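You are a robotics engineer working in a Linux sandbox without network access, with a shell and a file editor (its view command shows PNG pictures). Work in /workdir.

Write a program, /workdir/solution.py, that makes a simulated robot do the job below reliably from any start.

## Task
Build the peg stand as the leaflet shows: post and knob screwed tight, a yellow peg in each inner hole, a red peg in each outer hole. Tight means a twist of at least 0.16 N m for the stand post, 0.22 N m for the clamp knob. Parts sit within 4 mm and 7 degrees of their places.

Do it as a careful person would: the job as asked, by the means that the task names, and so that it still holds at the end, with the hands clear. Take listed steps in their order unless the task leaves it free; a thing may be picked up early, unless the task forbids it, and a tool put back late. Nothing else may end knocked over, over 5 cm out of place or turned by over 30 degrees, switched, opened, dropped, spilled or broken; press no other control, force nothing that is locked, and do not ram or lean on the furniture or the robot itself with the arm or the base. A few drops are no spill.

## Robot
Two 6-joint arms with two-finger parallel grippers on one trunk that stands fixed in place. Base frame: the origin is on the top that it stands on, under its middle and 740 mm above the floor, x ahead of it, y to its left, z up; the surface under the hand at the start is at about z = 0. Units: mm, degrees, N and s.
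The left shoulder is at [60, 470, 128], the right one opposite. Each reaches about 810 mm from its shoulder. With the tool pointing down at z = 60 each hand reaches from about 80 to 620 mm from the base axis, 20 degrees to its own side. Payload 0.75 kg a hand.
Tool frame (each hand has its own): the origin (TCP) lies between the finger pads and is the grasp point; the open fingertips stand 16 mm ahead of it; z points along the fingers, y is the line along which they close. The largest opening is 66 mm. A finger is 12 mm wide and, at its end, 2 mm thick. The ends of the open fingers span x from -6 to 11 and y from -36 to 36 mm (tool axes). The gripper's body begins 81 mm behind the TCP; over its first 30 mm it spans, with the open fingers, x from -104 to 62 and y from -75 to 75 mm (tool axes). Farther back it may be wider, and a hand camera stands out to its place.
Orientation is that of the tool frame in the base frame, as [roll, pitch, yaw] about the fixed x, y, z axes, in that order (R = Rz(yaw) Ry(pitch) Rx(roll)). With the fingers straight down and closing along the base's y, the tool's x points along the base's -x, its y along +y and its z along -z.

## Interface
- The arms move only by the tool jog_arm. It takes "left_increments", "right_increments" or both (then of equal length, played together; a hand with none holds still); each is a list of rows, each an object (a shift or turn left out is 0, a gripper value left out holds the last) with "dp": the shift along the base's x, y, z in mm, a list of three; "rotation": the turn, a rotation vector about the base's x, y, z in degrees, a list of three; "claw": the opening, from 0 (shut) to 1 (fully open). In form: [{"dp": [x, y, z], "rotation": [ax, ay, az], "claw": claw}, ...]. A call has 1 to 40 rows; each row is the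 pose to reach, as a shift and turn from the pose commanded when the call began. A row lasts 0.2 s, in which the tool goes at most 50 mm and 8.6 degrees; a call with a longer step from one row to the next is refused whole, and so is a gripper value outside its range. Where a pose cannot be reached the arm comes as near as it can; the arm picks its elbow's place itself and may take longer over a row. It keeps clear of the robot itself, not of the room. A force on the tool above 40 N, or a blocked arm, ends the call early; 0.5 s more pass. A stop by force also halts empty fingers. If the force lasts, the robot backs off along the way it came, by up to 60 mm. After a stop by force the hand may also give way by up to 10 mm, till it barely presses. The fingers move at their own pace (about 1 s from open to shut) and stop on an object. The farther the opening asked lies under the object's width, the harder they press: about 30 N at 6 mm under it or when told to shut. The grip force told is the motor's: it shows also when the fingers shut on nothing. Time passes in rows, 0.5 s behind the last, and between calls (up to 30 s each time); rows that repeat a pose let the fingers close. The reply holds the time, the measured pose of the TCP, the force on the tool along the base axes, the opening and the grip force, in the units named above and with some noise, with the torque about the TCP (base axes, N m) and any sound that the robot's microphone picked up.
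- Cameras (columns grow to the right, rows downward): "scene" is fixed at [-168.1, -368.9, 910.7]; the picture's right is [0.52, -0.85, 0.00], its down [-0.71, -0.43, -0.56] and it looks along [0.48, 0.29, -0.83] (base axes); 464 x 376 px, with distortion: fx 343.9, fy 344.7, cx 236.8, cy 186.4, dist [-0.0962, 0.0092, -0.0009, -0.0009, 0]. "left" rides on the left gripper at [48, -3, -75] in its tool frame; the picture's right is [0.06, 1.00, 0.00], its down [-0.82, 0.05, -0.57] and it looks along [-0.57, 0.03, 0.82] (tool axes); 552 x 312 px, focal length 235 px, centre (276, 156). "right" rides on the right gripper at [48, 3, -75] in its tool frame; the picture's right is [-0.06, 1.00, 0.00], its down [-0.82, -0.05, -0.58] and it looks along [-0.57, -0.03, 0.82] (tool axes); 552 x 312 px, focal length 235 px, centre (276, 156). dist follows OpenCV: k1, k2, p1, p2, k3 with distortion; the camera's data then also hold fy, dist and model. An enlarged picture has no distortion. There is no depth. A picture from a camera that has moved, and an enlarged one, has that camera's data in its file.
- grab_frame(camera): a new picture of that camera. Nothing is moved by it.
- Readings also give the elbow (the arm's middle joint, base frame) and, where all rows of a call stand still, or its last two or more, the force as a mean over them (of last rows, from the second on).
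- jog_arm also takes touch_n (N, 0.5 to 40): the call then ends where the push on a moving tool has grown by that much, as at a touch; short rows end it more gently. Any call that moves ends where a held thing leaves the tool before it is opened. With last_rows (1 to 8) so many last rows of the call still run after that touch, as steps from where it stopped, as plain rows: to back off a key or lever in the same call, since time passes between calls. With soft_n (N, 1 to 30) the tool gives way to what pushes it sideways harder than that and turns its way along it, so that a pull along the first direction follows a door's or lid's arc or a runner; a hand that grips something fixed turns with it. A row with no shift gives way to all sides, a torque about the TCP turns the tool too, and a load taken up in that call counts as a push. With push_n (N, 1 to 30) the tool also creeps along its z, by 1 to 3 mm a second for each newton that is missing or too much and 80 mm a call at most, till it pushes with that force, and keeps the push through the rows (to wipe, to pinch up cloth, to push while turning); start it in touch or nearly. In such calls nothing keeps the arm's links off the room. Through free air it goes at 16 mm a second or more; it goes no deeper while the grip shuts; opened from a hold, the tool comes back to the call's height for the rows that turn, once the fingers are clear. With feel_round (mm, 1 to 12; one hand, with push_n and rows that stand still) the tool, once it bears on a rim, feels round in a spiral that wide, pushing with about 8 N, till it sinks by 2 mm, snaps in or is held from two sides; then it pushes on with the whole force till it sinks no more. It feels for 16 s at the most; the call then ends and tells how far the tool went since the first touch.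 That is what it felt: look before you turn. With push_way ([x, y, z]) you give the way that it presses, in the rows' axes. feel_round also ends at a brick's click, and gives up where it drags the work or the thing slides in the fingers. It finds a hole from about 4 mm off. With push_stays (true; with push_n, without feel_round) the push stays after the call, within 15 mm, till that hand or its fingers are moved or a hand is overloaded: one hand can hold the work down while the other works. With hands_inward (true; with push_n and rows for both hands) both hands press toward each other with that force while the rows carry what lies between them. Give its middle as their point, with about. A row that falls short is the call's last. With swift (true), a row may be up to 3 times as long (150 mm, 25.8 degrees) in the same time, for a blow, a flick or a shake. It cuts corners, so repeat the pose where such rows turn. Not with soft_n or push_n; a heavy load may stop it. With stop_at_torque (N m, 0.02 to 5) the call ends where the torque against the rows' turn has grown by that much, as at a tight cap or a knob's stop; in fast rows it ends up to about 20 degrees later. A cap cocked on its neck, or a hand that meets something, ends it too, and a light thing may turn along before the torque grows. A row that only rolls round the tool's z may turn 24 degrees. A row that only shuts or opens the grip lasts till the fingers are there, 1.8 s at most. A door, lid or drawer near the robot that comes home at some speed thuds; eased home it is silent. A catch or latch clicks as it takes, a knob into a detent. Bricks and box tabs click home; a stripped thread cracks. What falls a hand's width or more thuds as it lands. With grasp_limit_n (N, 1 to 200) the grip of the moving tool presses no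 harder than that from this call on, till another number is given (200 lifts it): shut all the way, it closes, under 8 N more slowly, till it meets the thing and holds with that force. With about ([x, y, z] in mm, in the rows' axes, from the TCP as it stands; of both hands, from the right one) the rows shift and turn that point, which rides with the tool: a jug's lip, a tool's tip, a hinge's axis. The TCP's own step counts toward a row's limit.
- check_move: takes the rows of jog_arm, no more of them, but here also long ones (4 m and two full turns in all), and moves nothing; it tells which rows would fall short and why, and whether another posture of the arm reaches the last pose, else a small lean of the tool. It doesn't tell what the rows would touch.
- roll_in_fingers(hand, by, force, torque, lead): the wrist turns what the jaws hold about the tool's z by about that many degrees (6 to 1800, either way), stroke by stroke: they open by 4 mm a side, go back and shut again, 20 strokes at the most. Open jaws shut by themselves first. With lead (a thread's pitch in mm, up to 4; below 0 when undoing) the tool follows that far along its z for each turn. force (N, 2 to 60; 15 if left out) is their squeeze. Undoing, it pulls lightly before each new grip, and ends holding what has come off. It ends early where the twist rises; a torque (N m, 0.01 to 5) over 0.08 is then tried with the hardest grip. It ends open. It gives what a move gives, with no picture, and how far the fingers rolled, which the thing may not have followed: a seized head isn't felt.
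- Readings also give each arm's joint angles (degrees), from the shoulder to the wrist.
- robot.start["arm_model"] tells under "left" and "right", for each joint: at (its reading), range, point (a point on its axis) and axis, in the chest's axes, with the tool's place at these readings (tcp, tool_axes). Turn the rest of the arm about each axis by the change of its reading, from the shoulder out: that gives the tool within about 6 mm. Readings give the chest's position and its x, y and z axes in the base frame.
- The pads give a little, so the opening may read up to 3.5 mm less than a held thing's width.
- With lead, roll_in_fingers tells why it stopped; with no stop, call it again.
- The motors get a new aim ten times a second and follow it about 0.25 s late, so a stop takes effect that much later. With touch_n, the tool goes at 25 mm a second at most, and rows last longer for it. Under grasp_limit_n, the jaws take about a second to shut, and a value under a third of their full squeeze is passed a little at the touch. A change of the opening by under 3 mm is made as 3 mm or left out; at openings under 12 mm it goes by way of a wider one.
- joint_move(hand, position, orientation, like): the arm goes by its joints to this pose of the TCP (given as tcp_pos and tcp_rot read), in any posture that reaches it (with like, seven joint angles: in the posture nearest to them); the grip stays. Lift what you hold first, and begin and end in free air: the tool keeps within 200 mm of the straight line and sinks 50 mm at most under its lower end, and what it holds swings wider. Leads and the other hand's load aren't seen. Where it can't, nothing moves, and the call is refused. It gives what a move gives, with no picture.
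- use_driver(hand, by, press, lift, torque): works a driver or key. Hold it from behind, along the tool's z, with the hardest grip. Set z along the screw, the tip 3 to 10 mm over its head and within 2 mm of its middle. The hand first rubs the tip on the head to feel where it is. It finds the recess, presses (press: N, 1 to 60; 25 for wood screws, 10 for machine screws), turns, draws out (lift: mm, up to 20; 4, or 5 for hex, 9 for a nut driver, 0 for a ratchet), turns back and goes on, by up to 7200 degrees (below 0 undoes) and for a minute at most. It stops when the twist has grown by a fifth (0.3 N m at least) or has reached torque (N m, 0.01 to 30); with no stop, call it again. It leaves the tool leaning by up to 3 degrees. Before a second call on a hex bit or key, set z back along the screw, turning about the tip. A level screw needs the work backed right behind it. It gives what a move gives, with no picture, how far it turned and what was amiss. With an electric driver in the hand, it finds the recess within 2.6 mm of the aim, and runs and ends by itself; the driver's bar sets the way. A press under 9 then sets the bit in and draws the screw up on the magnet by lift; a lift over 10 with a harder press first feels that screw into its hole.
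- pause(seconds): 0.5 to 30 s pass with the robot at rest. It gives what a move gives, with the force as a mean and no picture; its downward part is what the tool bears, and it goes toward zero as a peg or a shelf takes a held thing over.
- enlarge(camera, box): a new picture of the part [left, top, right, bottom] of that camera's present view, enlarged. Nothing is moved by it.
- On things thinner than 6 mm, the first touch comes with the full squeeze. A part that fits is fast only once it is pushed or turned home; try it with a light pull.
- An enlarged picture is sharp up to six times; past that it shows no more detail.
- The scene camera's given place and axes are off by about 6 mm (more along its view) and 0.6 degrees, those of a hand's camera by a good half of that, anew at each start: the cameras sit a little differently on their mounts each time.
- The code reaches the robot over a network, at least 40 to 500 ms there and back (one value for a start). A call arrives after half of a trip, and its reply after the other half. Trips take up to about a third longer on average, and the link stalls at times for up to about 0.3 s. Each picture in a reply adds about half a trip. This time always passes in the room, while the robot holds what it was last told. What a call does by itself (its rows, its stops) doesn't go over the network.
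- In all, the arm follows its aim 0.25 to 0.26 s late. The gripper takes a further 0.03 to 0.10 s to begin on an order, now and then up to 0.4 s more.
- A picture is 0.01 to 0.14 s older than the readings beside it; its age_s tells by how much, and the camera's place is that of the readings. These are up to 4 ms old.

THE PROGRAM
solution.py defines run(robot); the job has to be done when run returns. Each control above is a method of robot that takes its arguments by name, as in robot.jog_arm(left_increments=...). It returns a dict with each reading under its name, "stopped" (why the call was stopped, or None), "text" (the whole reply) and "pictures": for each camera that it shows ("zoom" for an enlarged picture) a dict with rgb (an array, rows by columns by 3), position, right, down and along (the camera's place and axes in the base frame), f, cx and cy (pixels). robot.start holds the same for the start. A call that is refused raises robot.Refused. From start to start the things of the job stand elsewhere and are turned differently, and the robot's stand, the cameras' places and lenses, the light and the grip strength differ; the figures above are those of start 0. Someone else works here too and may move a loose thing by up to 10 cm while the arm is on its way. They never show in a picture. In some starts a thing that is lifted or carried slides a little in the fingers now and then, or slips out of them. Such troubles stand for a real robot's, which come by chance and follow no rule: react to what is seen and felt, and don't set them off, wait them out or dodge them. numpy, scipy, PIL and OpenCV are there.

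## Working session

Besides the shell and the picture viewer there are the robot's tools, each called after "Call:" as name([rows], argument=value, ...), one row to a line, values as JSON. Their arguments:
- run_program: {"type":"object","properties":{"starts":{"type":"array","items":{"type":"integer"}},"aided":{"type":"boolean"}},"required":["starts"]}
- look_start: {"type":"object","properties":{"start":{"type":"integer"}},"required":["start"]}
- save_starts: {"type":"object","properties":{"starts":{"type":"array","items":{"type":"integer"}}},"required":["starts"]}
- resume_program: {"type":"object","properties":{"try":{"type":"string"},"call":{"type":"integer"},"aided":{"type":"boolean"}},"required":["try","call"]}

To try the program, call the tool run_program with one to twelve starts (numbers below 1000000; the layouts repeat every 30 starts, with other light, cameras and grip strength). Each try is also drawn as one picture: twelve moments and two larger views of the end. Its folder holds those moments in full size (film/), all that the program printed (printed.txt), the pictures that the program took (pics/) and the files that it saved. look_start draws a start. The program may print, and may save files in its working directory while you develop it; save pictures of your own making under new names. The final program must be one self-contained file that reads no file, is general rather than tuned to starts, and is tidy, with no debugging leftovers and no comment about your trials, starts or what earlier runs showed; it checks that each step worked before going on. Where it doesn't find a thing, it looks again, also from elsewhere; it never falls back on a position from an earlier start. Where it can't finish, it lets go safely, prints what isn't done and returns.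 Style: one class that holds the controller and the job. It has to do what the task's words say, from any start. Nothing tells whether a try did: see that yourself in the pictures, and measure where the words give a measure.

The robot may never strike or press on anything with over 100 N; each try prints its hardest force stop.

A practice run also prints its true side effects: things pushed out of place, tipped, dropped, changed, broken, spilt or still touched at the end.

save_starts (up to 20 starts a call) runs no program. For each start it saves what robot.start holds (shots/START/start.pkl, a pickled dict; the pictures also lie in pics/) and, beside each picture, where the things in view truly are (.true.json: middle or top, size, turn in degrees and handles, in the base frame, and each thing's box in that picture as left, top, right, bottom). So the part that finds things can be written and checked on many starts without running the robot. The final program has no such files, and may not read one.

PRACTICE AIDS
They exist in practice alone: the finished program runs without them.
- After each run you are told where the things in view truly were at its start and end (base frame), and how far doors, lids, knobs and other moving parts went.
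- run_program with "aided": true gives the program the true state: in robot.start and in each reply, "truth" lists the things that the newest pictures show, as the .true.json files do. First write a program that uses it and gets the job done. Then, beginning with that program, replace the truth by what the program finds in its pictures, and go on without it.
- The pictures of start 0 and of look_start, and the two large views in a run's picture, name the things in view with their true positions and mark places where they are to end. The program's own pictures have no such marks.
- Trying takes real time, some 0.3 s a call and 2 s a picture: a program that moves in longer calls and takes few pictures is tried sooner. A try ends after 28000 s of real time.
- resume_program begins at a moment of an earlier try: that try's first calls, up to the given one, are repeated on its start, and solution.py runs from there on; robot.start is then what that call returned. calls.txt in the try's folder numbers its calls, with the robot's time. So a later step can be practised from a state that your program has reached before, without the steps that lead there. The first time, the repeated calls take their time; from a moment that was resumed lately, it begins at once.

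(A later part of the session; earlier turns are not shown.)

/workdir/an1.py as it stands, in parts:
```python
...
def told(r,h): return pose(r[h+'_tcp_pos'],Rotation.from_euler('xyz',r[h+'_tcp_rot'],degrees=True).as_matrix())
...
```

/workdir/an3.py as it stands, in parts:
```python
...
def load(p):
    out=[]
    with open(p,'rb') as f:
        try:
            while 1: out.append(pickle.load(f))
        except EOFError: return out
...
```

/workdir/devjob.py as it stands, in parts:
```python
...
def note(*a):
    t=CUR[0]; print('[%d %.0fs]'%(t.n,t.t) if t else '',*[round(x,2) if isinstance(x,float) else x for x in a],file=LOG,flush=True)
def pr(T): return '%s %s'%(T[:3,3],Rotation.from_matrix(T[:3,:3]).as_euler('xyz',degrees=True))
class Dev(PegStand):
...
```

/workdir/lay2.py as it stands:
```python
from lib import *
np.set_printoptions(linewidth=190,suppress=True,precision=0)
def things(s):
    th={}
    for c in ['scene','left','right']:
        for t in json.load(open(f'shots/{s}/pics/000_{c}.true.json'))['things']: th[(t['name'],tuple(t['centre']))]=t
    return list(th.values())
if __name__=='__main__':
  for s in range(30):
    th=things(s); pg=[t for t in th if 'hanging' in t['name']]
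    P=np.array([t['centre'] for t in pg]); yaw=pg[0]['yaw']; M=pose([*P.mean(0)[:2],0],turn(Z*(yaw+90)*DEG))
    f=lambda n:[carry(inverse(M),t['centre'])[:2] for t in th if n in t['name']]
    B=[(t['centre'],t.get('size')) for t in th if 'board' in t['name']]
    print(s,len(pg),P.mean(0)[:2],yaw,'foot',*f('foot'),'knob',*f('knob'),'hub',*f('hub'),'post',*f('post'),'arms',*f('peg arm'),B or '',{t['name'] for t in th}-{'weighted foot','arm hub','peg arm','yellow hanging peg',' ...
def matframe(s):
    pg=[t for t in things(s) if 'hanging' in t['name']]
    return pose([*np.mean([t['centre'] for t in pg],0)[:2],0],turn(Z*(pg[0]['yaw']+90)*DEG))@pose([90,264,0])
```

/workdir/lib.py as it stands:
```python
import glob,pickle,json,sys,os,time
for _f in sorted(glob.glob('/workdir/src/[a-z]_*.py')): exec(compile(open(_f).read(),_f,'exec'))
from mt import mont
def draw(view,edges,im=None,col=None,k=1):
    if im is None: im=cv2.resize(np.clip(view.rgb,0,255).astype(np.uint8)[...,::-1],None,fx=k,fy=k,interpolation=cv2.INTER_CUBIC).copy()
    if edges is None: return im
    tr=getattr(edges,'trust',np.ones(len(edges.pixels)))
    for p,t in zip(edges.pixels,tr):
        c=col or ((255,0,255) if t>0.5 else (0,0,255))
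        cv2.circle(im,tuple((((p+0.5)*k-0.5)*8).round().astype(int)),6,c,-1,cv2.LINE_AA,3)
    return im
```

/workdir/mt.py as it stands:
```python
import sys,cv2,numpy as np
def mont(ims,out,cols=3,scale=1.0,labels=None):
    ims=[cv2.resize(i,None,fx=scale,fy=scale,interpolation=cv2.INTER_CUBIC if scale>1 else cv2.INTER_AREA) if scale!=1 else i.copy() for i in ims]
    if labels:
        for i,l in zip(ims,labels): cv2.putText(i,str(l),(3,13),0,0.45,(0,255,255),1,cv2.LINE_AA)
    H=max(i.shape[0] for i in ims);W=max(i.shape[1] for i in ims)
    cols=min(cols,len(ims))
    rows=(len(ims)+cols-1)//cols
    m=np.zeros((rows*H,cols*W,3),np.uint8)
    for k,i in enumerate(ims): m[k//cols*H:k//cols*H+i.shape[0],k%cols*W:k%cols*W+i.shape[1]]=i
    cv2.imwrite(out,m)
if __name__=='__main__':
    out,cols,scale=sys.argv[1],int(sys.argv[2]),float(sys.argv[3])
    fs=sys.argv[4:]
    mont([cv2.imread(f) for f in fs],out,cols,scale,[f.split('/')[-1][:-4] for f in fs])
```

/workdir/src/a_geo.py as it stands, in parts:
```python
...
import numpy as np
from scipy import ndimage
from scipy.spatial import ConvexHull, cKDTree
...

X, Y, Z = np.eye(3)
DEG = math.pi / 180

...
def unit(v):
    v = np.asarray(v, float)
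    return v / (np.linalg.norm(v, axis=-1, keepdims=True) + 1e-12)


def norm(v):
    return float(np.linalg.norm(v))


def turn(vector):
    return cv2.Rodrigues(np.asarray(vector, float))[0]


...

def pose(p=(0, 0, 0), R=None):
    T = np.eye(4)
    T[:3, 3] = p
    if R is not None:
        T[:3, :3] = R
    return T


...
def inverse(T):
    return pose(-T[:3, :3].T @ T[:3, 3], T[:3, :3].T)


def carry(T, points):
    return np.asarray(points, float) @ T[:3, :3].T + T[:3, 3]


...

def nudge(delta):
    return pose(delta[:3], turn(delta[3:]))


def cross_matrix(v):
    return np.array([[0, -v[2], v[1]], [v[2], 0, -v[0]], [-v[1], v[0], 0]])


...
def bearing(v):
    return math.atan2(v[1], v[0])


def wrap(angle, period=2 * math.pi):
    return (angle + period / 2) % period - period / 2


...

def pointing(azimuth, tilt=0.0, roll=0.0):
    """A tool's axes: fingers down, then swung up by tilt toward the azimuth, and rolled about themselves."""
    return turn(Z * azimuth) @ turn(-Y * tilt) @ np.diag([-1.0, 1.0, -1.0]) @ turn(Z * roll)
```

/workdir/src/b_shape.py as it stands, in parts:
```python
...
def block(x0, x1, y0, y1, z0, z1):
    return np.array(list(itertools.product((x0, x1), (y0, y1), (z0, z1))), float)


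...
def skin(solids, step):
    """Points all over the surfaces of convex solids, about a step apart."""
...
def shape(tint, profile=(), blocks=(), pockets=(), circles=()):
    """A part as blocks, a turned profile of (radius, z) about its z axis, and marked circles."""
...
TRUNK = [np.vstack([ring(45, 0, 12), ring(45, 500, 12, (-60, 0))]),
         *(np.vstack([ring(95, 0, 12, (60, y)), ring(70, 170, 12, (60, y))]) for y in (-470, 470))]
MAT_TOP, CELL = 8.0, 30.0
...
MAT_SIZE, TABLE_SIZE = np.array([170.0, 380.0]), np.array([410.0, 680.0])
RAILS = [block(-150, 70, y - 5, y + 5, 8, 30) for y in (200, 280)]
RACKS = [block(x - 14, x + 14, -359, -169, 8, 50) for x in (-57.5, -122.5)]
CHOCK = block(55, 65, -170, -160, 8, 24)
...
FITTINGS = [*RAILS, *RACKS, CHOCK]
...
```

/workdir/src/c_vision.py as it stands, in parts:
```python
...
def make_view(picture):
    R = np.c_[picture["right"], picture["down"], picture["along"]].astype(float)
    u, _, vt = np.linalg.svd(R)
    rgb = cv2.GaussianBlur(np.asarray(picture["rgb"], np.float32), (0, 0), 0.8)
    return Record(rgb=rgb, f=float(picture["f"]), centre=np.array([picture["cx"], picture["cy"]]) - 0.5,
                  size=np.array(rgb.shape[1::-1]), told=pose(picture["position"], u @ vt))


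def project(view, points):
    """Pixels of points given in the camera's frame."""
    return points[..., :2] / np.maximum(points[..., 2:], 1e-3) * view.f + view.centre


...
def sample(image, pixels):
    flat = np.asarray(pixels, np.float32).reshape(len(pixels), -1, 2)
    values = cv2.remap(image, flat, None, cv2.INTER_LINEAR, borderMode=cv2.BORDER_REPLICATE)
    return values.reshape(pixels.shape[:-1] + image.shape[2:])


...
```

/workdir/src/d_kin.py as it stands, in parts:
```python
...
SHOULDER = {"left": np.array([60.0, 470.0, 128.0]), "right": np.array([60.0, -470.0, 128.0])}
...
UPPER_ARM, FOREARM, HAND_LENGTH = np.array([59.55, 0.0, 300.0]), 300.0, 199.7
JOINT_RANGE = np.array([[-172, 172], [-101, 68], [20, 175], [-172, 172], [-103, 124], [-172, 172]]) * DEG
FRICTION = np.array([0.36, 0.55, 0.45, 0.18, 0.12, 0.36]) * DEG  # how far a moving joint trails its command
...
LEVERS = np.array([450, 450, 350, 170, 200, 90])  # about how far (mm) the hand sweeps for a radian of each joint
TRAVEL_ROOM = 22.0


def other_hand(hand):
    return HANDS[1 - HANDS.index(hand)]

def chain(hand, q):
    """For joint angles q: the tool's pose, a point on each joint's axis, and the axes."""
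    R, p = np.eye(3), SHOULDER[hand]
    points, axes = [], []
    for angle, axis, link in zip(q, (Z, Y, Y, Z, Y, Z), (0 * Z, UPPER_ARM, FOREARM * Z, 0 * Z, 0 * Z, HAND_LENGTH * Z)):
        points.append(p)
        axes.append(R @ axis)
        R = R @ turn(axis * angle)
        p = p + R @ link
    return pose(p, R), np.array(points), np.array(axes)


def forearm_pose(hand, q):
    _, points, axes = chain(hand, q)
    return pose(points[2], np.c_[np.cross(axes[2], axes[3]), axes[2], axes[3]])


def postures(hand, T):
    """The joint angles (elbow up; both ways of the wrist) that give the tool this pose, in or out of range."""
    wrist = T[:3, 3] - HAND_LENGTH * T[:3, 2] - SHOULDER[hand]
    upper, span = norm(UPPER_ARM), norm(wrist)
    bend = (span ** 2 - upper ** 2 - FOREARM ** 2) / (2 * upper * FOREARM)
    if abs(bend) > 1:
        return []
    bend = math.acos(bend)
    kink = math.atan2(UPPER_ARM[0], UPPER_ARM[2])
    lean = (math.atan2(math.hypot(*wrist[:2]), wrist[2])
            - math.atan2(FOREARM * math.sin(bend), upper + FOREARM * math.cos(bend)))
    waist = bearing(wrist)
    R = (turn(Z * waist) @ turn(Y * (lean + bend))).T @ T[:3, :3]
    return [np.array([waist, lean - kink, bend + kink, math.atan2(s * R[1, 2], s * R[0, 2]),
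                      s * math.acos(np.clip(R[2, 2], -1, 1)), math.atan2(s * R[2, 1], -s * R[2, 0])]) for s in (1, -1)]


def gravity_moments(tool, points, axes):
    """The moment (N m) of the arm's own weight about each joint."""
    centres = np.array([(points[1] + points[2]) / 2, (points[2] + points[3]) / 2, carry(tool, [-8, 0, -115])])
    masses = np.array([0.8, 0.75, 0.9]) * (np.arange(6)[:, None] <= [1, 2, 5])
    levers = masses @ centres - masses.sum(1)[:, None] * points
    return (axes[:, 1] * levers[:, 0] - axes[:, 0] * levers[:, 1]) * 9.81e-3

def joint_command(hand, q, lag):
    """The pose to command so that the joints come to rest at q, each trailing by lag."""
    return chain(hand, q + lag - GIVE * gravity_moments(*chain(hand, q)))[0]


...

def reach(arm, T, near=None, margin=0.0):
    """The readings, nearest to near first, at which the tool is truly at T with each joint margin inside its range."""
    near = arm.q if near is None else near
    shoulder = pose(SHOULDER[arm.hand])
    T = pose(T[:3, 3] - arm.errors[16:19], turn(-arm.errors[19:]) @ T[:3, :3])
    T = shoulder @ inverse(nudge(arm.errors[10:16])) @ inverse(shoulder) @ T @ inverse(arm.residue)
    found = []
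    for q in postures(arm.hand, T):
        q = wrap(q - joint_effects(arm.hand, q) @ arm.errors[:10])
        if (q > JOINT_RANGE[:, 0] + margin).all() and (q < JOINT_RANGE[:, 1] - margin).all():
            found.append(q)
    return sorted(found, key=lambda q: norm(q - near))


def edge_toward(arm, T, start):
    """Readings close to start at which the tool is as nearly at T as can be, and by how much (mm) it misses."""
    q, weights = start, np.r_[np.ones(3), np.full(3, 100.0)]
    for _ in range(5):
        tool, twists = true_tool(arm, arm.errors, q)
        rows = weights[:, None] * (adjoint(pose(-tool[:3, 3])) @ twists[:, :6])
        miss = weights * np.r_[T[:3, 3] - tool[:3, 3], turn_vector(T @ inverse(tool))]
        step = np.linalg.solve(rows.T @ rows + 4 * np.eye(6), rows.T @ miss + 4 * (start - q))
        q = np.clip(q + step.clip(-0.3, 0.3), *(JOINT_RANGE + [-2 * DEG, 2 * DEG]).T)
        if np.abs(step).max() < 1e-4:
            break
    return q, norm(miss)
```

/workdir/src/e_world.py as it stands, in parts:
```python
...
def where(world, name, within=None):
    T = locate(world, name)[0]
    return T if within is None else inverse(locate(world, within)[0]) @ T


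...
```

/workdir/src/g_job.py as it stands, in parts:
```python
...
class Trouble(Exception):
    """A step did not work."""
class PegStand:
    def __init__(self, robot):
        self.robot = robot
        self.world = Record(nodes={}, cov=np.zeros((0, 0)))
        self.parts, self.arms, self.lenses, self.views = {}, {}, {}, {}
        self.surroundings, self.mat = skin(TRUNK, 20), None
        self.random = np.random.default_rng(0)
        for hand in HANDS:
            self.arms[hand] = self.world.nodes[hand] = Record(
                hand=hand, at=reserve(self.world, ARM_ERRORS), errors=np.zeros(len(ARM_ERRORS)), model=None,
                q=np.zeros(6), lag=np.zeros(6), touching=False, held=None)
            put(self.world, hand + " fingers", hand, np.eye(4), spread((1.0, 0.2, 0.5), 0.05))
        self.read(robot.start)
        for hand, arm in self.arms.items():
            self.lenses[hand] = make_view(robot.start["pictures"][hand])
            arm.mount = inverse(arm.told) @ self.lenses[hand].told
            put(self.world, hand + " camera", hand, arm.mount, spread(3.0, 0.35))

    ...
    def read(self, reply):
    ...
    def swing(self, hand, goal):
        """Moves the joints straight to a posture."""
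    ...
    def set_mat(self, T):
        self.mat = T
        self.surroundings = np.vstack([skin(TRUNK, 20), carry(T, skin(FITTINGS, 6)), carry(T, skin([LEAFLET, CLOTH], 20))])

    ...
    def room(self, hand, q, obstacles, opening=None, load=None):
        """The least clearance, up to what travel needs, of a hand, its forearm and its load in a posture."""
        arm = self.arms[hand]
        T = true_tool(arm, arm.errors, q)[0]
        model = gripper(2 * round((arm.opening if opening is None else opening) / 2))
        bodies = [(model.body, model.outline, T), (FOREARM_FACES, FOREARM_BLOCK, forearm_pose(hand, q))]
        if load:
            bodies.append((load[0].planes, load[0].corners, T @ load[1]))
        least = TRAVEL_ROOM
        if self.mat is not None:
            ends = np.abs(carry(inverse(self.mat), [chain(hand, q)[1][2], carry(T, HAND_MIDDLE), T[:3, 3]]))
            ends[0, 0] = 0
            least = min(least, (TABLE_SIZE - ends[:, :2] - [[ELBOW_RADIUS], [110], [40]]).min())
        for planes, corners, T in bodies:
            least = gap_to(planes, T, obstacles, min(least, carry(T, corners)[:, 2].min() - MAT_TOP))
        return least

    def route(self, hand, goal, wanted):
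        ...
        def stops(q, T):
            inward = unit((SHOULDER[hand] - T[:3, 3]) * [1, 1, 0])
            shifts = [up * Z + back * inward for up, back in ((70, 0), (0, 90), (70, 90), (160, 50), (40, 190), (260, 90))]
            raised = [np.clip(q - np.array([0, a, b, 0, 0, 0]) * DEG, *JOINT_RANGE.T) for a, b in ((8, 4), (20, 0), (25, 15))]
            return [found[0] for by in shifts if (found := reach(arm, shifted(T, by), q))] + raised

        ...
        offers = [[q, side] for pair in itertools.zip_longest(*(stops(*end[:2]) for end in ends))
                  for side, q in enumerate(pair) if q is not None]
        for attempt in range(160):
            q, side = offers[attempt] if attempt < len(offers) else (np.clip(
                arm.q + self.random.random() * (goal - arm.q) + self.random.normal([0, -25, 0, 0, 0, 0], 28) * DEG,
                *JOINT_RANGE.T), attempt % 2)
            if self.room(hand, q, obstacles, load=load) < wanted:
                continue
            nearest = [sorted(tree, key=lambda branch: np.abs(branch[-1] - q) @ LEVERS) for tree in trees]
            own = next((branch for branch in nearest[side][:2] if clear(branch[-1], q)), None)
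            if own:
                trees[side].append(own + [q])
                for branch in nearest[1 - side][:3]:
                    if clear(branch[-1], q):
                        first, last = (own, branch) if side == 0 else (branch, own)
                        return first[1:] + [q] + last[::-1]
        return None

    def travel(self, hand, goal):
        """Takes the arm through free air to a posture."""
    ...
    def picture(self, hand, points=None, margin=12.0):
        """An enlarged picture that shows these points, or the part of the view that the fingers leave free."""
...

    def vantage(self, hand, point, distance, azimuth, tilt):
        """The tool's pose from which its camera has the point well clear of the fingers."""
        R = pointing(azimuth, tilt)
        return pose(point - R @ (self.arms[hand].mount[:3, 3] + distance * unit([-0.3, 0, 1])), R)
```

View /workdir/v/a.png

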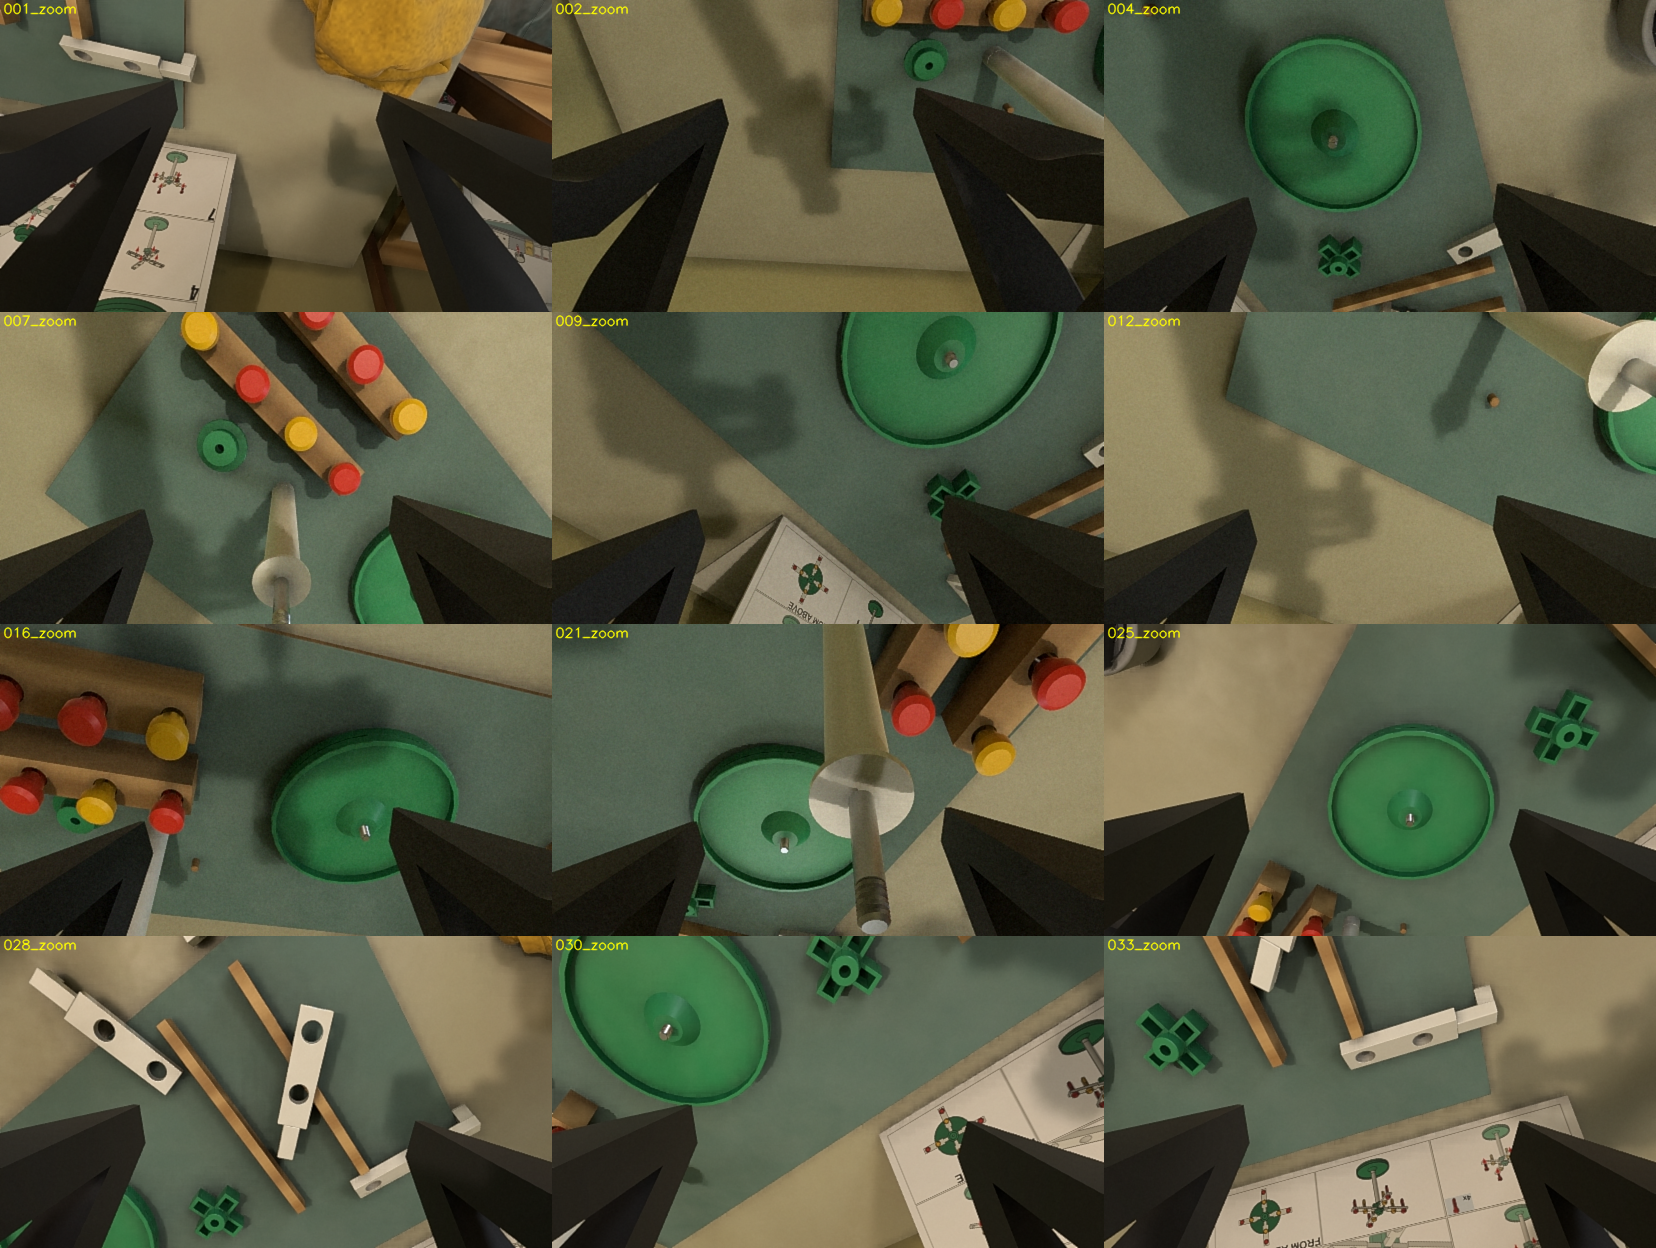

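```bash
cd /workdir && cat > src/f_find.py <<'EOF'


# ---------------------------------------------------------------- finding things in pictures

def grid_on(view, frame, half, step):
    """The pixels of a grid of points in the x-y plane of a frame that is given in the camera's."""
    x, y = np.meshgrid(*(np.arange(-h, h + 0.1, step) for h in half), indexing="ij")
    return project(view, carry(frame, np.stack([x, y, 0 * x], -1)))


def find_mat(view):
    """The pose of the mat: the rectangle of its size that is greenest against its surroundings."""
    green = np.log((view.rgb[..., 1] + 20) / (view.rgb[..., 0] + 20))
    step, half, band, best = 5.0, MAT_SIZE + 260, 5, (-1, None)
    sides = (2 * MAT_SIZE / step).astype(int)[::-1] + 1
    for yaw in np.arange(-30, 30.1, 1.0) * DEG:
        frame = pose([380, 0, MAT_TOP], turn(Z * yaw))
        flat = sample(green, grid_on(view, inverse(view.told) @ frame, half, step))
        flat = flat.clip(*np.percentile(flat, [30, 88]))
        inner, middle, outer = (cv2.boxFilter(flat, -1, tuple(sides + 2 * band * k), normalize=False) for k in (-1, 0, 1))
        areas = [np.prod(sides + 2 * band * k) for k in (-1, 0, 1)]
        score = (middle - inner) / (areas[1] - areas[0]) - (outer - middle) / (areas[2] - areas[1])
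        cell = np.unravel_index(score.argmax(), score.shape)
        if score[cell] > best[0]:
            best = score[cell], frame @ pose([*(np.array(cell) * step - half), -MAT_TOP])
    return best[1]
EOF
cat > t1.py <<'EOF'
from lay2 import *
ims=[]
for s in range(30):
    p=pickle.load(open(f'shots/{s}/start.pkl','rb'))['pictures']['scene']
    K=np.array([[p['f'],0,p['cx']],[0,p['fy'],p['cy']],[0,0,1]]); K2=K.copy(); K2[1,1]=p['f']
    p=dict(p,rgb=cv2.undistort(p['rgb'],K,p['dist'],None,K2)); v=make_view(p)
    t=time.time(); M=find_mat(v); E=inverse(matframe(s))@M
    print(s,E[:2,3],round(bearing(E[:3,0])/DEG,1),p['position'],p['f'],p['rgb'].shape,round(time.time()-t,2))
    im=draw(v,None); c=project(v,carry(inverse(v.told)@M,[[x*170,y*380,8] for x,y in((1,1),(1,-1),(-1,-1),(-1,1))]))
    cv2.polylines(im,[c.round().astype(int)],True,(255,0,255),1); m=c.mean(0).astype(int); 
    im=cv2.getRectSubPix(im,(280,200),tuple(map(float,m))); ims.append(im)
mont(ims,'v/a.png',6,1,list(range(30)))
EOF
python t1.py
```

```text
0 [ 0. 10.] -0.0 [-168. -369.  911.] 343.9 (376, 464, 3) 0.15
1 [-25.  -4.] 1.0 [-387. -426. 1192.] 466.7 (376, 464, 3) 0.15
2 [ 9. -9.] 0.0 [ -92. -440.  886.] 345.3 (376, 464, 3) 0.14
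3 [ -8. -21.] 0.0 [-297. 1201. 1261.] 466.7 (376, 464, 3) 0.15
4 [-1.  3.] -1.0 [-247. -502.  755.] 431.1 (376, 464, 3) 0.15
5 [-8. -1.] -0.0 [-126. -494.  838.] 366.7 (376, 464, 3) 0.15
6 [-24.   1.] 1.0 [-331.  802. 1018.] 465.4 (376, 464, 3) 0.13
7 [-4. 12.] 1.0 [-31. 556. 923.] 373.3 (376, 464, 3) 0.14
8 [11.  2.] -1.0 [-322. -531.  663.] 466.7 (376, 464, 3) 0.14
9 [-11.   4.] 1.0 [-254. -374.  817.] 402.6 (376, 464, 3) 0.16
10 [  2. -21.] -0.0 [-141. -443.  877.] 367.7 (376, 464, 3) 0.15
11 [-6. -8.] -0.0 [-147. -442.  870.] 350.1 (376, 464, 3) 0.15
12 [4. 5.] -0.0 [  -4. -433.  945.] 319.0 (376, 464, 3) 0.14
13 [8. 7.] -0.0 [-260. -549.  682.] 466.7 (376, 464, 3) 0.15
14 [10. 14.] 0.0 [-690. 1327. 1583.] 466.7 (376, 464, 3) 0.15
15 [  11. -136.] 1.0 [119. 604. 929.] 379.1 (376, 464, 3) 0.12
16 [-11.  16.] 0.0 [-121. -322.  900.] 346.7 (376, 464, 3) 0.15
17 [ -4. -34.] 1.0 [-507. 1604. 1533.] 466.7 (376, 464, 3) 0.15
18 [ -7. -22.] -0.0 [ 46. 551. 964.] 368.0 (376, 464, 3) 0.17
19 [ -9. -13.] -0.0 [-357. 1033.  798.] 466.7 (376, 464, 3) 0.17
20 [ 3. 27.] -1.0 [-236. -504.  739.] 442.1 (376, 464, 3) 0.16
21 [ 3. -1.] 0.0 [-31. 496. 944.] 358.1 (376, 464, 3) 0.17
22 [-1.  2.] 0.0 [ 15. 535. 951.] 375.9 (376, 464, 3) 0.16
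23 [-24.   8.] 0.0 [-475.  845. 1452.] 466.7 (376, 464, 3) 0.13
24 [12. -2.] 1.0 [ 72. 517. 957.] 356.6 (376, 464, 3) 0.15
25 [-2.  2.] -1.0 [-152. -315.  919.] 341.5 (376, 464, 3) 0.16
26 [ -5. -12.] 1.0 [-924. 1490. 1292.] 466.7 (376, 464, 3) 0.15
27 [-24.  -4.] 0.0 [-351. 1181. 1299.] 466.7 (376, 464, 3) 0.16
28 [7. 2.] -1.0 [154. 592. 881.] 346.0 (376, 464, 3) 0.17
29 [-5.  5.] -1.0 [-202.  770. 1100.] 466.7 (376, 464, 3) 0.17
```

View /workdir/v/a.png

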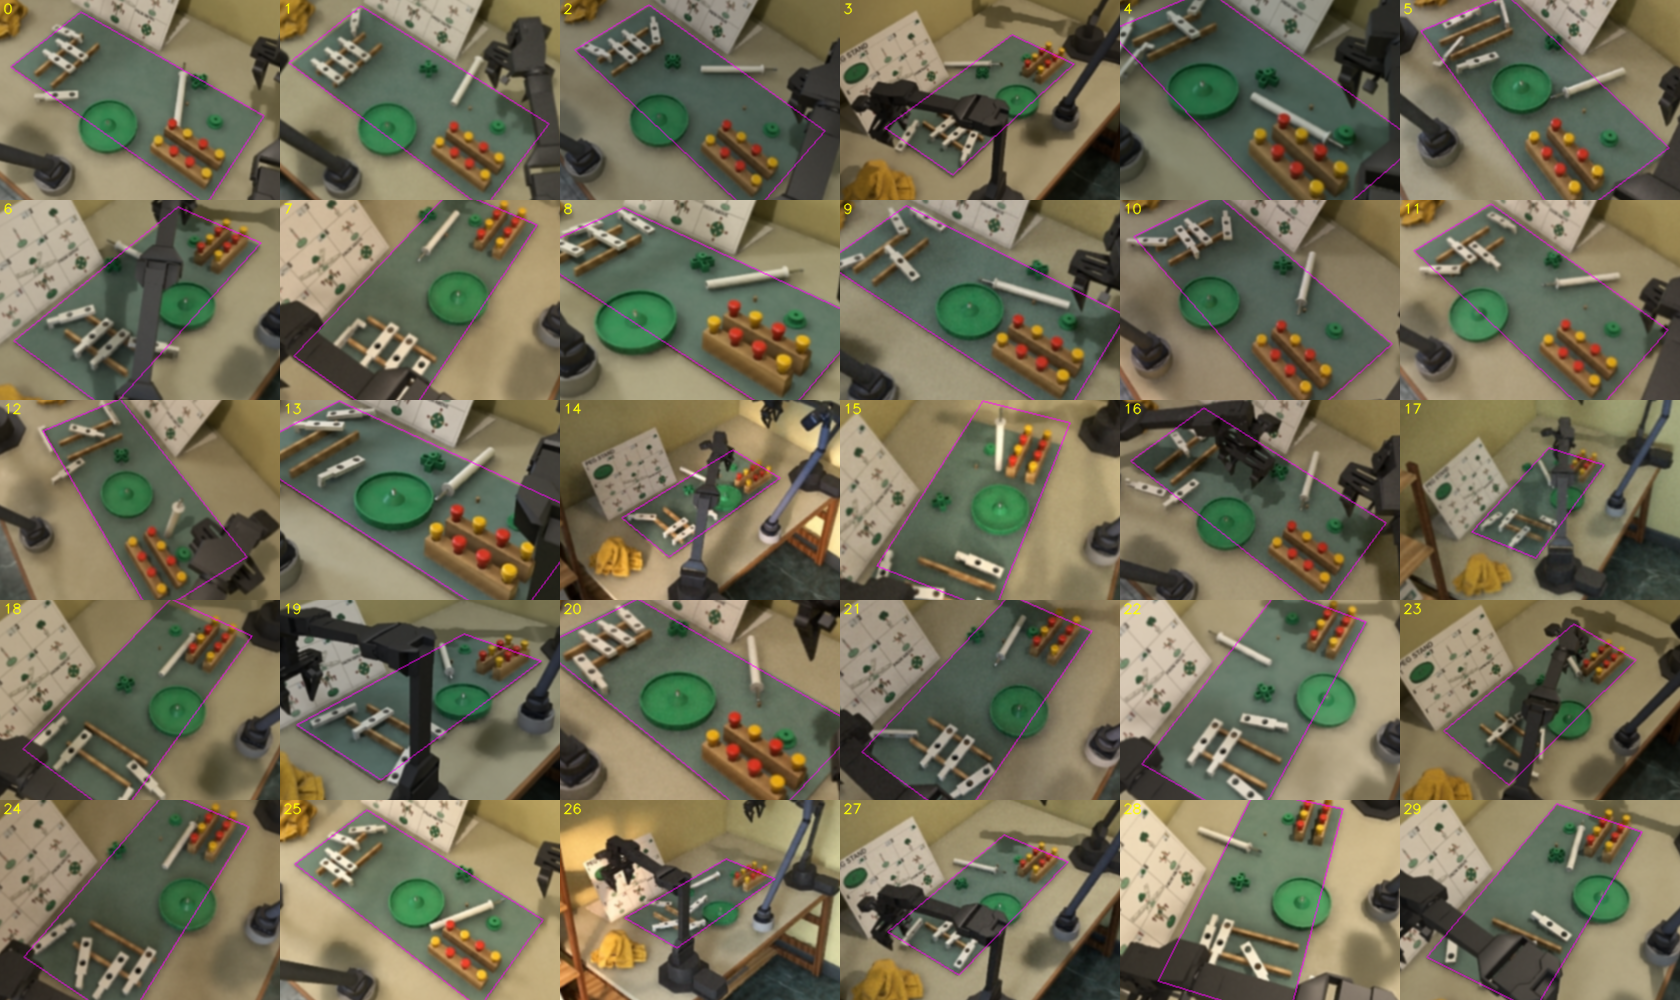

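```bash
cd /workdir && python - <<'EOF'
import re
def sub(f,a,b,n=1):
    s=open(f).read(); assert s.count(a)>=1,(f,a); open(f,'w').write(s.replace(a,b) if n==0 else s.replace(a,b,n))
open('ed.py','w').write('''def sub(f,a,b,n=1):
    f='/workdir/src/'+f if not f.startswith(('/','.')) else f
    s=open(f).read(); assert s.count(a)>=1,(f,a); assert n==0 or s.count(a)==1,('many',f,a); open(f,'w').write(s.replace(a,b))
def cut(f,a,b,new):
    """replace from the start of a up to (not including) b; b None = to the end"""
    f='/workdir/src/'+f if not f.startswith(('/','.')) else f
    s=open(f).read(); i=s.index(a); j=len(s) if b is None else s.index(b,i+1); open(f,'w').write(s[:i]+new+s[j:])
''')
from ed import *
cut('a_geo.py','def pose(','def nudge(','''def hinge(axis, angle):
    """Turns about one axis, for any array of angles."""
    K, angle = cross_matrix(axis), np.asarray(angle, float)[..., None, None]
    return EYE + np.sin(angle) * K + (1 - np.cos(angle)) * (K @ K)


def pose(p=(0, 0, 0), R=EYE):
    T = np.zeros((np.shape(p)[:-1] or R.shape[:-2]) + (4, 4))
    T[..., :3, :3], T[..., :3, 3], T[..., 3, 3] = R, p, 1
    return T


def spin(axis, angle, through=(0, 0, 0)):
    R = hinge(axis, angle)
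    return pose(through - R @ through, R)


def carry(T, points):
    return np.asarray(points, float) @ T[:3, :3].T + T[:3, 3]


def shifted(T, by):
    return pose(T[..., :3, 3] + by, T[..., :3, :3])


''')
sub('a_geo.py','X, Y, Z = np.eye(3)\n','X, Y, Z = EYE = np.eye(3)\n')
sub('a_geo.py','from scipy import ndimage','from numpy.linalg import inv as inverse\nfrom scipy import ndimage')
sub('a_geo.py','return turn(Z * azimuth) @ turn(-Y * tilt) @ np.diag([-1.0, 1.0, -1.0]) @ turn(Z * roll)','return hinge(Z, azimuth) @ hinge(Y, math.pi - tilt) @ hinge(Z, roll)')
cut('d_kin.py','def chain(','def joint_command(','''def chain(hand, q):
    """For joint angles q (or arrays of them): the tool's pose, a point on each joint's axis, and the axes."""
    sin, cos = np.sin(q)[..., None, None], np.cos(q)[..., None, None]
    turns = EYE + sin * JOINT_CROSS + (1 - cos) * (JOINT_CROSS @ JOINT_CROSS)
    R, p = EYE, SHOULDER[hand]
    points, axes = np.empty((2, *q.shape, 3))
    for i in range(6):
        points[..., i, :], axes[..., i, :] = p, R @ JOINT_AXES[i]
        R = R @ turns[..., i, :, :]
        p = p + R @ LINKS[i]
    return pose(p, R), points, axes


def forearm_pose(hand, q):
    _, points, axes = chain(hand, q)
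    return pose(points[2], np.c_[cross_matrix(axes[2]) @ axes[3], axes[2], axes[3]])


def postures(hand, T):
    """The joint angles (elbow up; both ways of the wrist) that give the tool these poses; nan if too far."""
    x, y, z = np.moveaxis(T[..., :3, 3] - HAND_LENGTH * T[..., :3, 2] - SHOULDER[hand], -1, 0)
    upper, kink, waist = norm(UPPER_ARM), math.atan2(UPPER_ARM[0], UPPER_ARM[2]), np.arctan2(y, x)
    bend = (x ** 2 + y ** 2 + z ** 2 - upper ** 2 - FOREARM ** 2) / (2 * upper * FOREARM)
    bend = np.arccos(np.where(np.abs(bend) < 1, bend, np.nan))
    lean = np.arctan2(np.hypot(x, y), z) - np.arctan2(FOREARM * np.sin(bend), upper + FOREARM * np.cos(bend))
    R = hinge(Y, -lean - bend) @ hinge(Z, -waist) @ T[..., :3, :3]
    return np.stack([np.stack([waist, lean - kink, bend + kink, np.arctan2(s * R[..., 1, 2], s * R[..., 0, 2]),
                               s * np.arccos(R[..., 2, 2].clip(-1, 1)), np.arctan2(s * R[..., 2, 1], -s * R[..., 2, 0])], -1)
                     for s in (1, -1)], -2)


def gravity_moments(tool, points, axes):
    """The moment (N m) of the arm's own weight about each joint."""
    centres = np.concatenate([(points[..., 1:3, :] + points[..., 2:4, :]) / 2, (tool @ HAND_WEIGHT_AT)[..., None, :3]], -2)
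    levers = BORNE @ centres - BORNE.sum(1)[:, None] * points
    return (axes[..., 1] * levers[..., 0] - axes[..., 0] * levers[..., 1]) * 9.81e-3


''')
sub('d_kin.py','JOINT_RANGE =','''LINKS = np.array([0 * Z, UPPER_ARM, FOREARM * Z, 0 * Z, 0 * Z, HAND_LENGTH * Z])
JOINT_AXES = np.array([Z, Y, Y, Z, Y, Z])
JOINT_CROSS = np.array([cross_matrix(axis) for axis in JOINT_AXES])
BORNE = np.array([0.8, 0.75, 0.9]) * (np.arange(6)[:, None] <= [1, 2, 5])  # kg of upper arm, forearm and hand on each joint
HAND_WEIGHT_AT = np.array([-8.0, 0.0, -115.0, 1.0])
JOINT_RANGE =''')
cut('d_kin.py','def reach(','def edge_toward(','''def reach(arm, T):
    """The readings, for both ways of the wrist, at which the tool is truly at these poses; nan if out of range."""
    shoulder = pose(SHOULDER[arm.hand])
    T = pose(T[..., :3, 3] - arm.errors[16:19], turn(-arm.errors[19:]) @ T[..., :3, :3])
    q = postures(arm.hand, shoulder @ inverse(shoulder @ nudge(arm.errors[10:16])) @ T @ inverse(arm.residue))
    q = wrap(q - arm.errors[:6] - gravity_moments(*chain(arm.hand, q)) * np.r_[0, arm.errors[6:10], 0])
    return np.where((joint_margins(q) > 2 * DEG).all(-1, keepdims=True), q, np.nan)


def joint_margins(q):
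    return np.minimum(q - JOINT_RANGE[:, 0], JOINT_RANGE[:, 1] - q)


def awkwardness(q):
    """A cost for postures near the joints' ends, with a stretched wrist or a twisted forearm; inf for nan."""
    tight = np.concatenate([16 * DEG - joint_margins(q), 28 * DEG - np.abs(q[..., 4:5])], -1).clip(0)
    return np.nan_to_num(((tight / (10 * DEG)) ** 2).sum(-1) + 0.15 * q[..., 3] ** 2, nan=np.inf)


def nearest(arm, T, start):
    """The readings nearest to start at which the tool is at T, or None."""
    return min((q for q in reach(arm, T) if np.isfinite(q).all()), key=lambda q: norm(q - start), default=None)


''')
sub('d_kin.py','TRAVEL_ROOM = 22.0\n','''TRAVEL_ROOM = 22.0
ATTITUDES = pointing(*np.mgrid[0:360:15, 10:120:12, 0:360:30].reshape(3, -1) * DEG)
CLEAR_SIGHT = unit([-0.33, 0, 1])  # the line from a hand's camera (tool axes) that is farthest from the fingers
''')
sub('g_job.py','return [found[0] for by in shifts if (found := reach(arm, shifted(T, by), q))] + raised','return [nearest(arm, shifted(T, by), q) for by in shifts] + raised')
sub('g_job.py','nearest = [sorted(tree','closest = [sorted(tree')
sub('g_job.py','in nearest[side][:2]','in closest[side][:2]')
sub('g_job.py','in nearest[1 - side][:3]','in closest[1 - side][:3]')
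sub('g_job.py','min(least, carry(T, corners)[:, 2].min() - MAT_TOP))','min(least, carry(T, corners)[:, 2].min() - self.floor))')
sub('g_job.py','self.surroundings, self.mat = skin(TRUNK, 20), None','self.surroundings, self.mat, self.floor = skin(TRUNK, 20), None, MAT_TOP')
cut('g_job.py','    def vantage(',None,'''    def viewpoint(self, hand, point, distances, wish):
        """A free posture from which the camera sees the point; wish gives a cost for each direction of sight."""
        arm, obstacles, load = self.arms[hand], self.obstacles(hand), self.load(hand)
        tools = np.array([pose(point - ATTITUDES @ (arm.mount[:3, 3] + d * CLEAR_SIGHT), ATTITUDES) for d in distances])
        q = reach(arm, tools)
        cost = awkwardness(q) + np.abs(np.nan_to_num(q) - arm.q) @ LEVERS / 900 + wish(ATTITUDES @ CLEAR_SIGHT)[:, None]
        cost += 0.4 * np.arange(len(distances))[:, None, None]
        for index in cheapest(cost, 400):
            if self.room(hand, q[index], obstacles, load=load) >= TRAVEL_ROOM:
                return q[index]
        raise Trouble(f"no viewpoint for the {hand} hand")
''')
sub('a_geo.py','def pointing(','''def cheapest(cost, most):
    """The indices of the lowest finite costs, in order."""
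    order = np.argsort(cost, axis=None)[:most]
    return zip(*np.unravel_index(order[np.isfinite(cost.flat[order])], cost.shape))


def pointing(''')
sub('b_shape.py','-359, -169, 8, 50)','-359, -169, 8, 54)')
cut('f_find.py','def find_mat(',None,'''def fill_outline(image, points, value=1.0):
    cv2.fillConvexPoly(image, cv2.convexHull((points * 8).round().astype(np.int32)), value, cv2.LINE_8, 3)


def local_contrast(image, valid, radius):
    """An image less its mean round each point, taken over the valid points only."""
    blur = functools.partial(cv2.GaussianBlur, ksize=(0, 0), sigmaX=radius)
    return (image - blur(image * valid) / (blur(valid) + 1e-4)) * valid


def find_mat(view, C, guess, reach, turns):
    """The pose, near the guess, at which the mat's outline and fittings best match the greenness of a picture."""
    green = np.log((view.rgb[..., 1] + 20) / (view.rgb[..., 0] + 20))
    step, half, best = 5.0, MAT_SIZE + 40, (-np.inf, guess)
    for yaw in turns:
        M = guess @ spin(Z, yaw)
        pixels = grid_on(view, inverse(C) @ shifted(M, MAT_TOP * Z), half + reach, step)
        valid = ((pixels > 0) & (pixels < view.size - 1)).all(-1) * (sample(view.rgb, pixels).max(-1) > 45).astype(np.float32)
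        seen = local_contrast(sample(green, pixels), valid, 5).clip(-0.1, 0.1)
        eye = carry(inverse(M), C[:3, 3])
        expected = np.zeros((2 * half / step).astype(int) + 1, np.float32)
        for corners, value in [(MAT, 1.0)] + [(fitting, -0.5) for fitting in FITTINGS]:
            cast = eye + (corners - eye) * (MAT_TOP - eye[2]) / (corners[:, 2:] - eye[2])
            fill_outline(expected, (cast[:, 1::-1] + half[::-1]) / step, value)
        score = cv2.matchTemplate(seen, local_contrast(expected, np.ones_like(expected), 5), cv2.TM_CCORR)
        cell = np.unravel_index(score.argmax(), score.shape)
        if score[cell] > best[0]:
            best = score[cell], M @ pose([*(np.array(cell) * step - reach), 0])
    return best[1]
''')
sub('b_shape.py','RAILS =','MAT = block(-170, 170, -380, 380, 0, MAT_TOP)\nRAILS =')
sub('./t1.py','M=find_mat(v);','M=find_mat(v,v.told,pose([380,0,0]),200,np.arange(-30,31)*DEG);')
sub('./t1.py',"p['position'],p['f'],p['rgb'].shape,round(time.time()-t,2))","round(time.time()-t,2),end=' | ')")
EOF
python t1.py; python - <<'EOF'
import sys; sys.path.insert(0,'/workdir')
from lib import *
np.set_printoptions(suppress=True,precision=2,linewidth=200)
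print(pointing(.3,.4,.5)-turn(Z*.3)@turn(-Y*.4)@np.diag([-1.,1,-1])@turn(Z*.5))
q=np.array([.1,-.2,1.3,.4,1.1,.3]); T=chain('left',q)[0]; print(postures('left',T))
t=time.time(); [chain('left',q) for i in range(1000)]; print(time.time()-t)
for s in range(30):
    d=pickle.load(open(f'/workdir/shots/{s}/start.pkl','rb')); print(s,d['left_tcp_pos'],d['right_tcp_pos'],end=' | ')
EOF
```

```text
0 [ 5. 15.] -0.0 0.45 | 1 [-20.  -9.] 1.0 0.44 | 2 [ 9. -9.] -0.0 0.43 | 3 [ -8. -21.] 0.0 0.43 | 4 [4. 3.] -1.0 0.44 | 5 [-3. -1.] 0.0 0.43 | 6 [-26.   6.] 2.0 0.44 | 7 [-4.  7.] 2.0 0.44 | 8 [16.  7.] -1.0 0.45 | 9 [-6.  4.] 1.0 0.39 | 10 [  7. -21.] 0.0 0.4 | 11 [-1. -8.] 0.0 0.42 | 12 [4. 5.] 0.0 0.42 | 13 [13.  7.] 0.0 0.43 | 14 [10. 19.] -0.0 0.42 | 15 [  9. -11.] 1.0 0.43 | 16 [-6. 16.] -0.0 0.43 | 17 [  1. -34.] 1.0 0.42 | 18 [-6. -3.] 1.0 0.43 | 19 [ -9. -13.] -0.0 0.42 | 20 [ 7. 32.] -0.0 0.42 | 21 [ 8. -1.] 0.0 0.44 | 22 [-1.  7.] -0.0 0.44 | 23 [-19.   8.] 1.0 0.44 | 24 [17. -1.] 2.0 0.43 | 25 [2. 6.] -0.0 0.42 | 26 [ -1. -17.] -0.0 0.41 | 27 [-19.  -9.] -0.0 0.42 | 28 [ 7. -3.] -0.0 0.43 | 29 [-4.  5.] 0.0 0.42 | [[0. 0. 0.]
 [0. 0. 0.]
 [0. 0. 0.]]
[[ 0.1  -0.2   1.3   0.4   1.1   0.3 ]
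 [ 0.1  -0.2   1.3  -2.74 -1.1  -2.84]]
0.03699803352355957
0 [396.6, 471.5, 293.0] [348.0, -396.7, 298.3] | 1 [394.0, 468.4, 201.5] [279.1, -312.2, 326.5] | 2 [396.2, 468.3, 293.7] [341.7, -382.5, 299.8] | 3 [393.9, 471.8, 201.1] [304.9, -437.4, 337.9] | 4 [394.8, 468.8, 237.1] [253.0, -371.7, 242.8] | 5 [395.4, 468.8, 250.0] [333.5, -394.5, 257.2] | 6 [350.9, 30.3, 217.9] [372.0, -257.8, 220.0] | 7 [394.1, 468.2, 201.5] [295.7, -296.9, 327.3] | 8 [395.7, 470.3, 288.8] [352.9, -431.0, 296.0] | 9 [395.0, 467.9, 236.9] [274.7, -353.2, 242.8] | 10 [394.7, 471.7, 247.5] [331.3, -451.3, 254.7] | 11 [395.6, 468.9, 268.3] [285.9, -423.2, 274.8] | 12 [395.6, 471.3, 267.3] [273.3, -389.5, 274.0] | 13 [395.1, 471.5, 246.0] [356.0, -394.6, 252.7] | 14 [287.3, -6.6, 218.8] [286.5, -408.6, 286.8] | 15 [393.8, 471.4, 201.4] [312.7, -329.4, 340.4] | 16 [287.5, 10.5, 217.2] [293.0, -299.9, 323.0] | 17 [286.9, 1.2, 218.0] [355.4, -391.7, 316.9] | 18 [395.3, 468.5, 262.5] [289.1, -385.5, 269.1] | 19 [394.7, 468.0, 201.8] [283.6, -307.7, 338.7] | 20 [394.4, 467.7, 201.7] [259.9, -328.5, 332.7] | 21 [394.4, 468.7, 201.9] [285.9, -306.5, 327.3] | 22 [394.6, 468.6, 201.6] [281.0, -310.5, 325.3] | 23 [287.4, 7.0, 217.7] [318.2, -403.9, 311.0] | 24 [395.5, 472.3, 253.9] [320.5, -456.6, 260.3] | 25 [394.1, 471.2, 201.8] [291.1, -356.8, 350.9] | 26 [396.0, 471.8, 288.6] [361.7, -427.2, 294.2] | 27 [394.5, 471.6, 202.1] [264.2, -367.8, 307.1] | 28 [394.1, 469.7, 201.4] [393.9, -471.1, 202.0] | 29 [395.2, 468.7, 249.2] [307.0, -447.4, 255.5] | 
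```

```bash
cd /workdir && cat > solution.py <<'EOF'
import sys; sys.path.insert(0,'/workdir')
from devjob import *
def run(robot):
    j=Dev(robot); ev=[]; rd=j.read
    def read(r): ev.append(('read',{a:b for a,b in r.items() if a not in('text','pictures','truth')})); return rd(r)
    j.read=read
    def pic(cam,box,tag):
        p=j.robot.enlarge(camera=cam,box=[int(v) for v in box])['pictures']['zoom']; ev.append((tag,cam,p)); return make_view(p)
    S=robot.start['pictures']['scene']; lens=make_view(S); H,W=S['rgb'].shape[:2]
    v=pic('scene',[0,0,W,H],'scene'); M=find_mat(v,v.told,pose([380,0,0]),200,np.arange(-30,31)*DEG); j.set_mat(M); note('mat',pr(M),v.f,v.size)
    for h,a in j.arms.items():
        q=a.q.copy()
        while chain(h,q)[0][2,3]<290: q[1]-=DEG
        if (q!=a.q).any(): j.swing(h,q)
    j.floor=250.
    try:
      for h in (('left','right') if j.at('left')[1,3]<300 else ('right','left')):
        sg=1 if h=='left' else -1
        for k,p in enumerate(((-50,250*sg),(80,240*sg),(70,50*sg),(-90,40*sg))):
            P=carry(M,[*p,20]); q=j.viewpoint(h,P,(400,440),lambda w:(np.arccos(-w[:,2])/(14*DEG))**2)
            j.travel(h,q); note(h,p,q/DEG,j.arms[h].told[:3,3])
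            if k==0: pic(h,[0,0,552,312],'wide')
            pic(h,[110,0,441,187],'zoom')
        j.travel(h,nearest(j.arms[h],pose([270,sg*500,300],pointing(0)),j.arms[h].q))
    except Trouble as e: note('TROUBLE',e); print('TROUBLE',e)
    for y in (-210,210):
        px=project(v,carry(inverse(v.told)@M,block(-230,200,y-220,y+220,0,30)))
        lo,hi=px.min(0),px.max(0); size=(v.size*min(1,((hi-lo)/v.size).max())).round(); c=((lo+hi-size)/2).clip(0,v.size-size).round()
        pic('scene',[*c,*(c+size)],'szoom')
    pickle.dump((robot.start,ev),open('survey.pkl','wb'))
EOF
```

```text
(no output)
```

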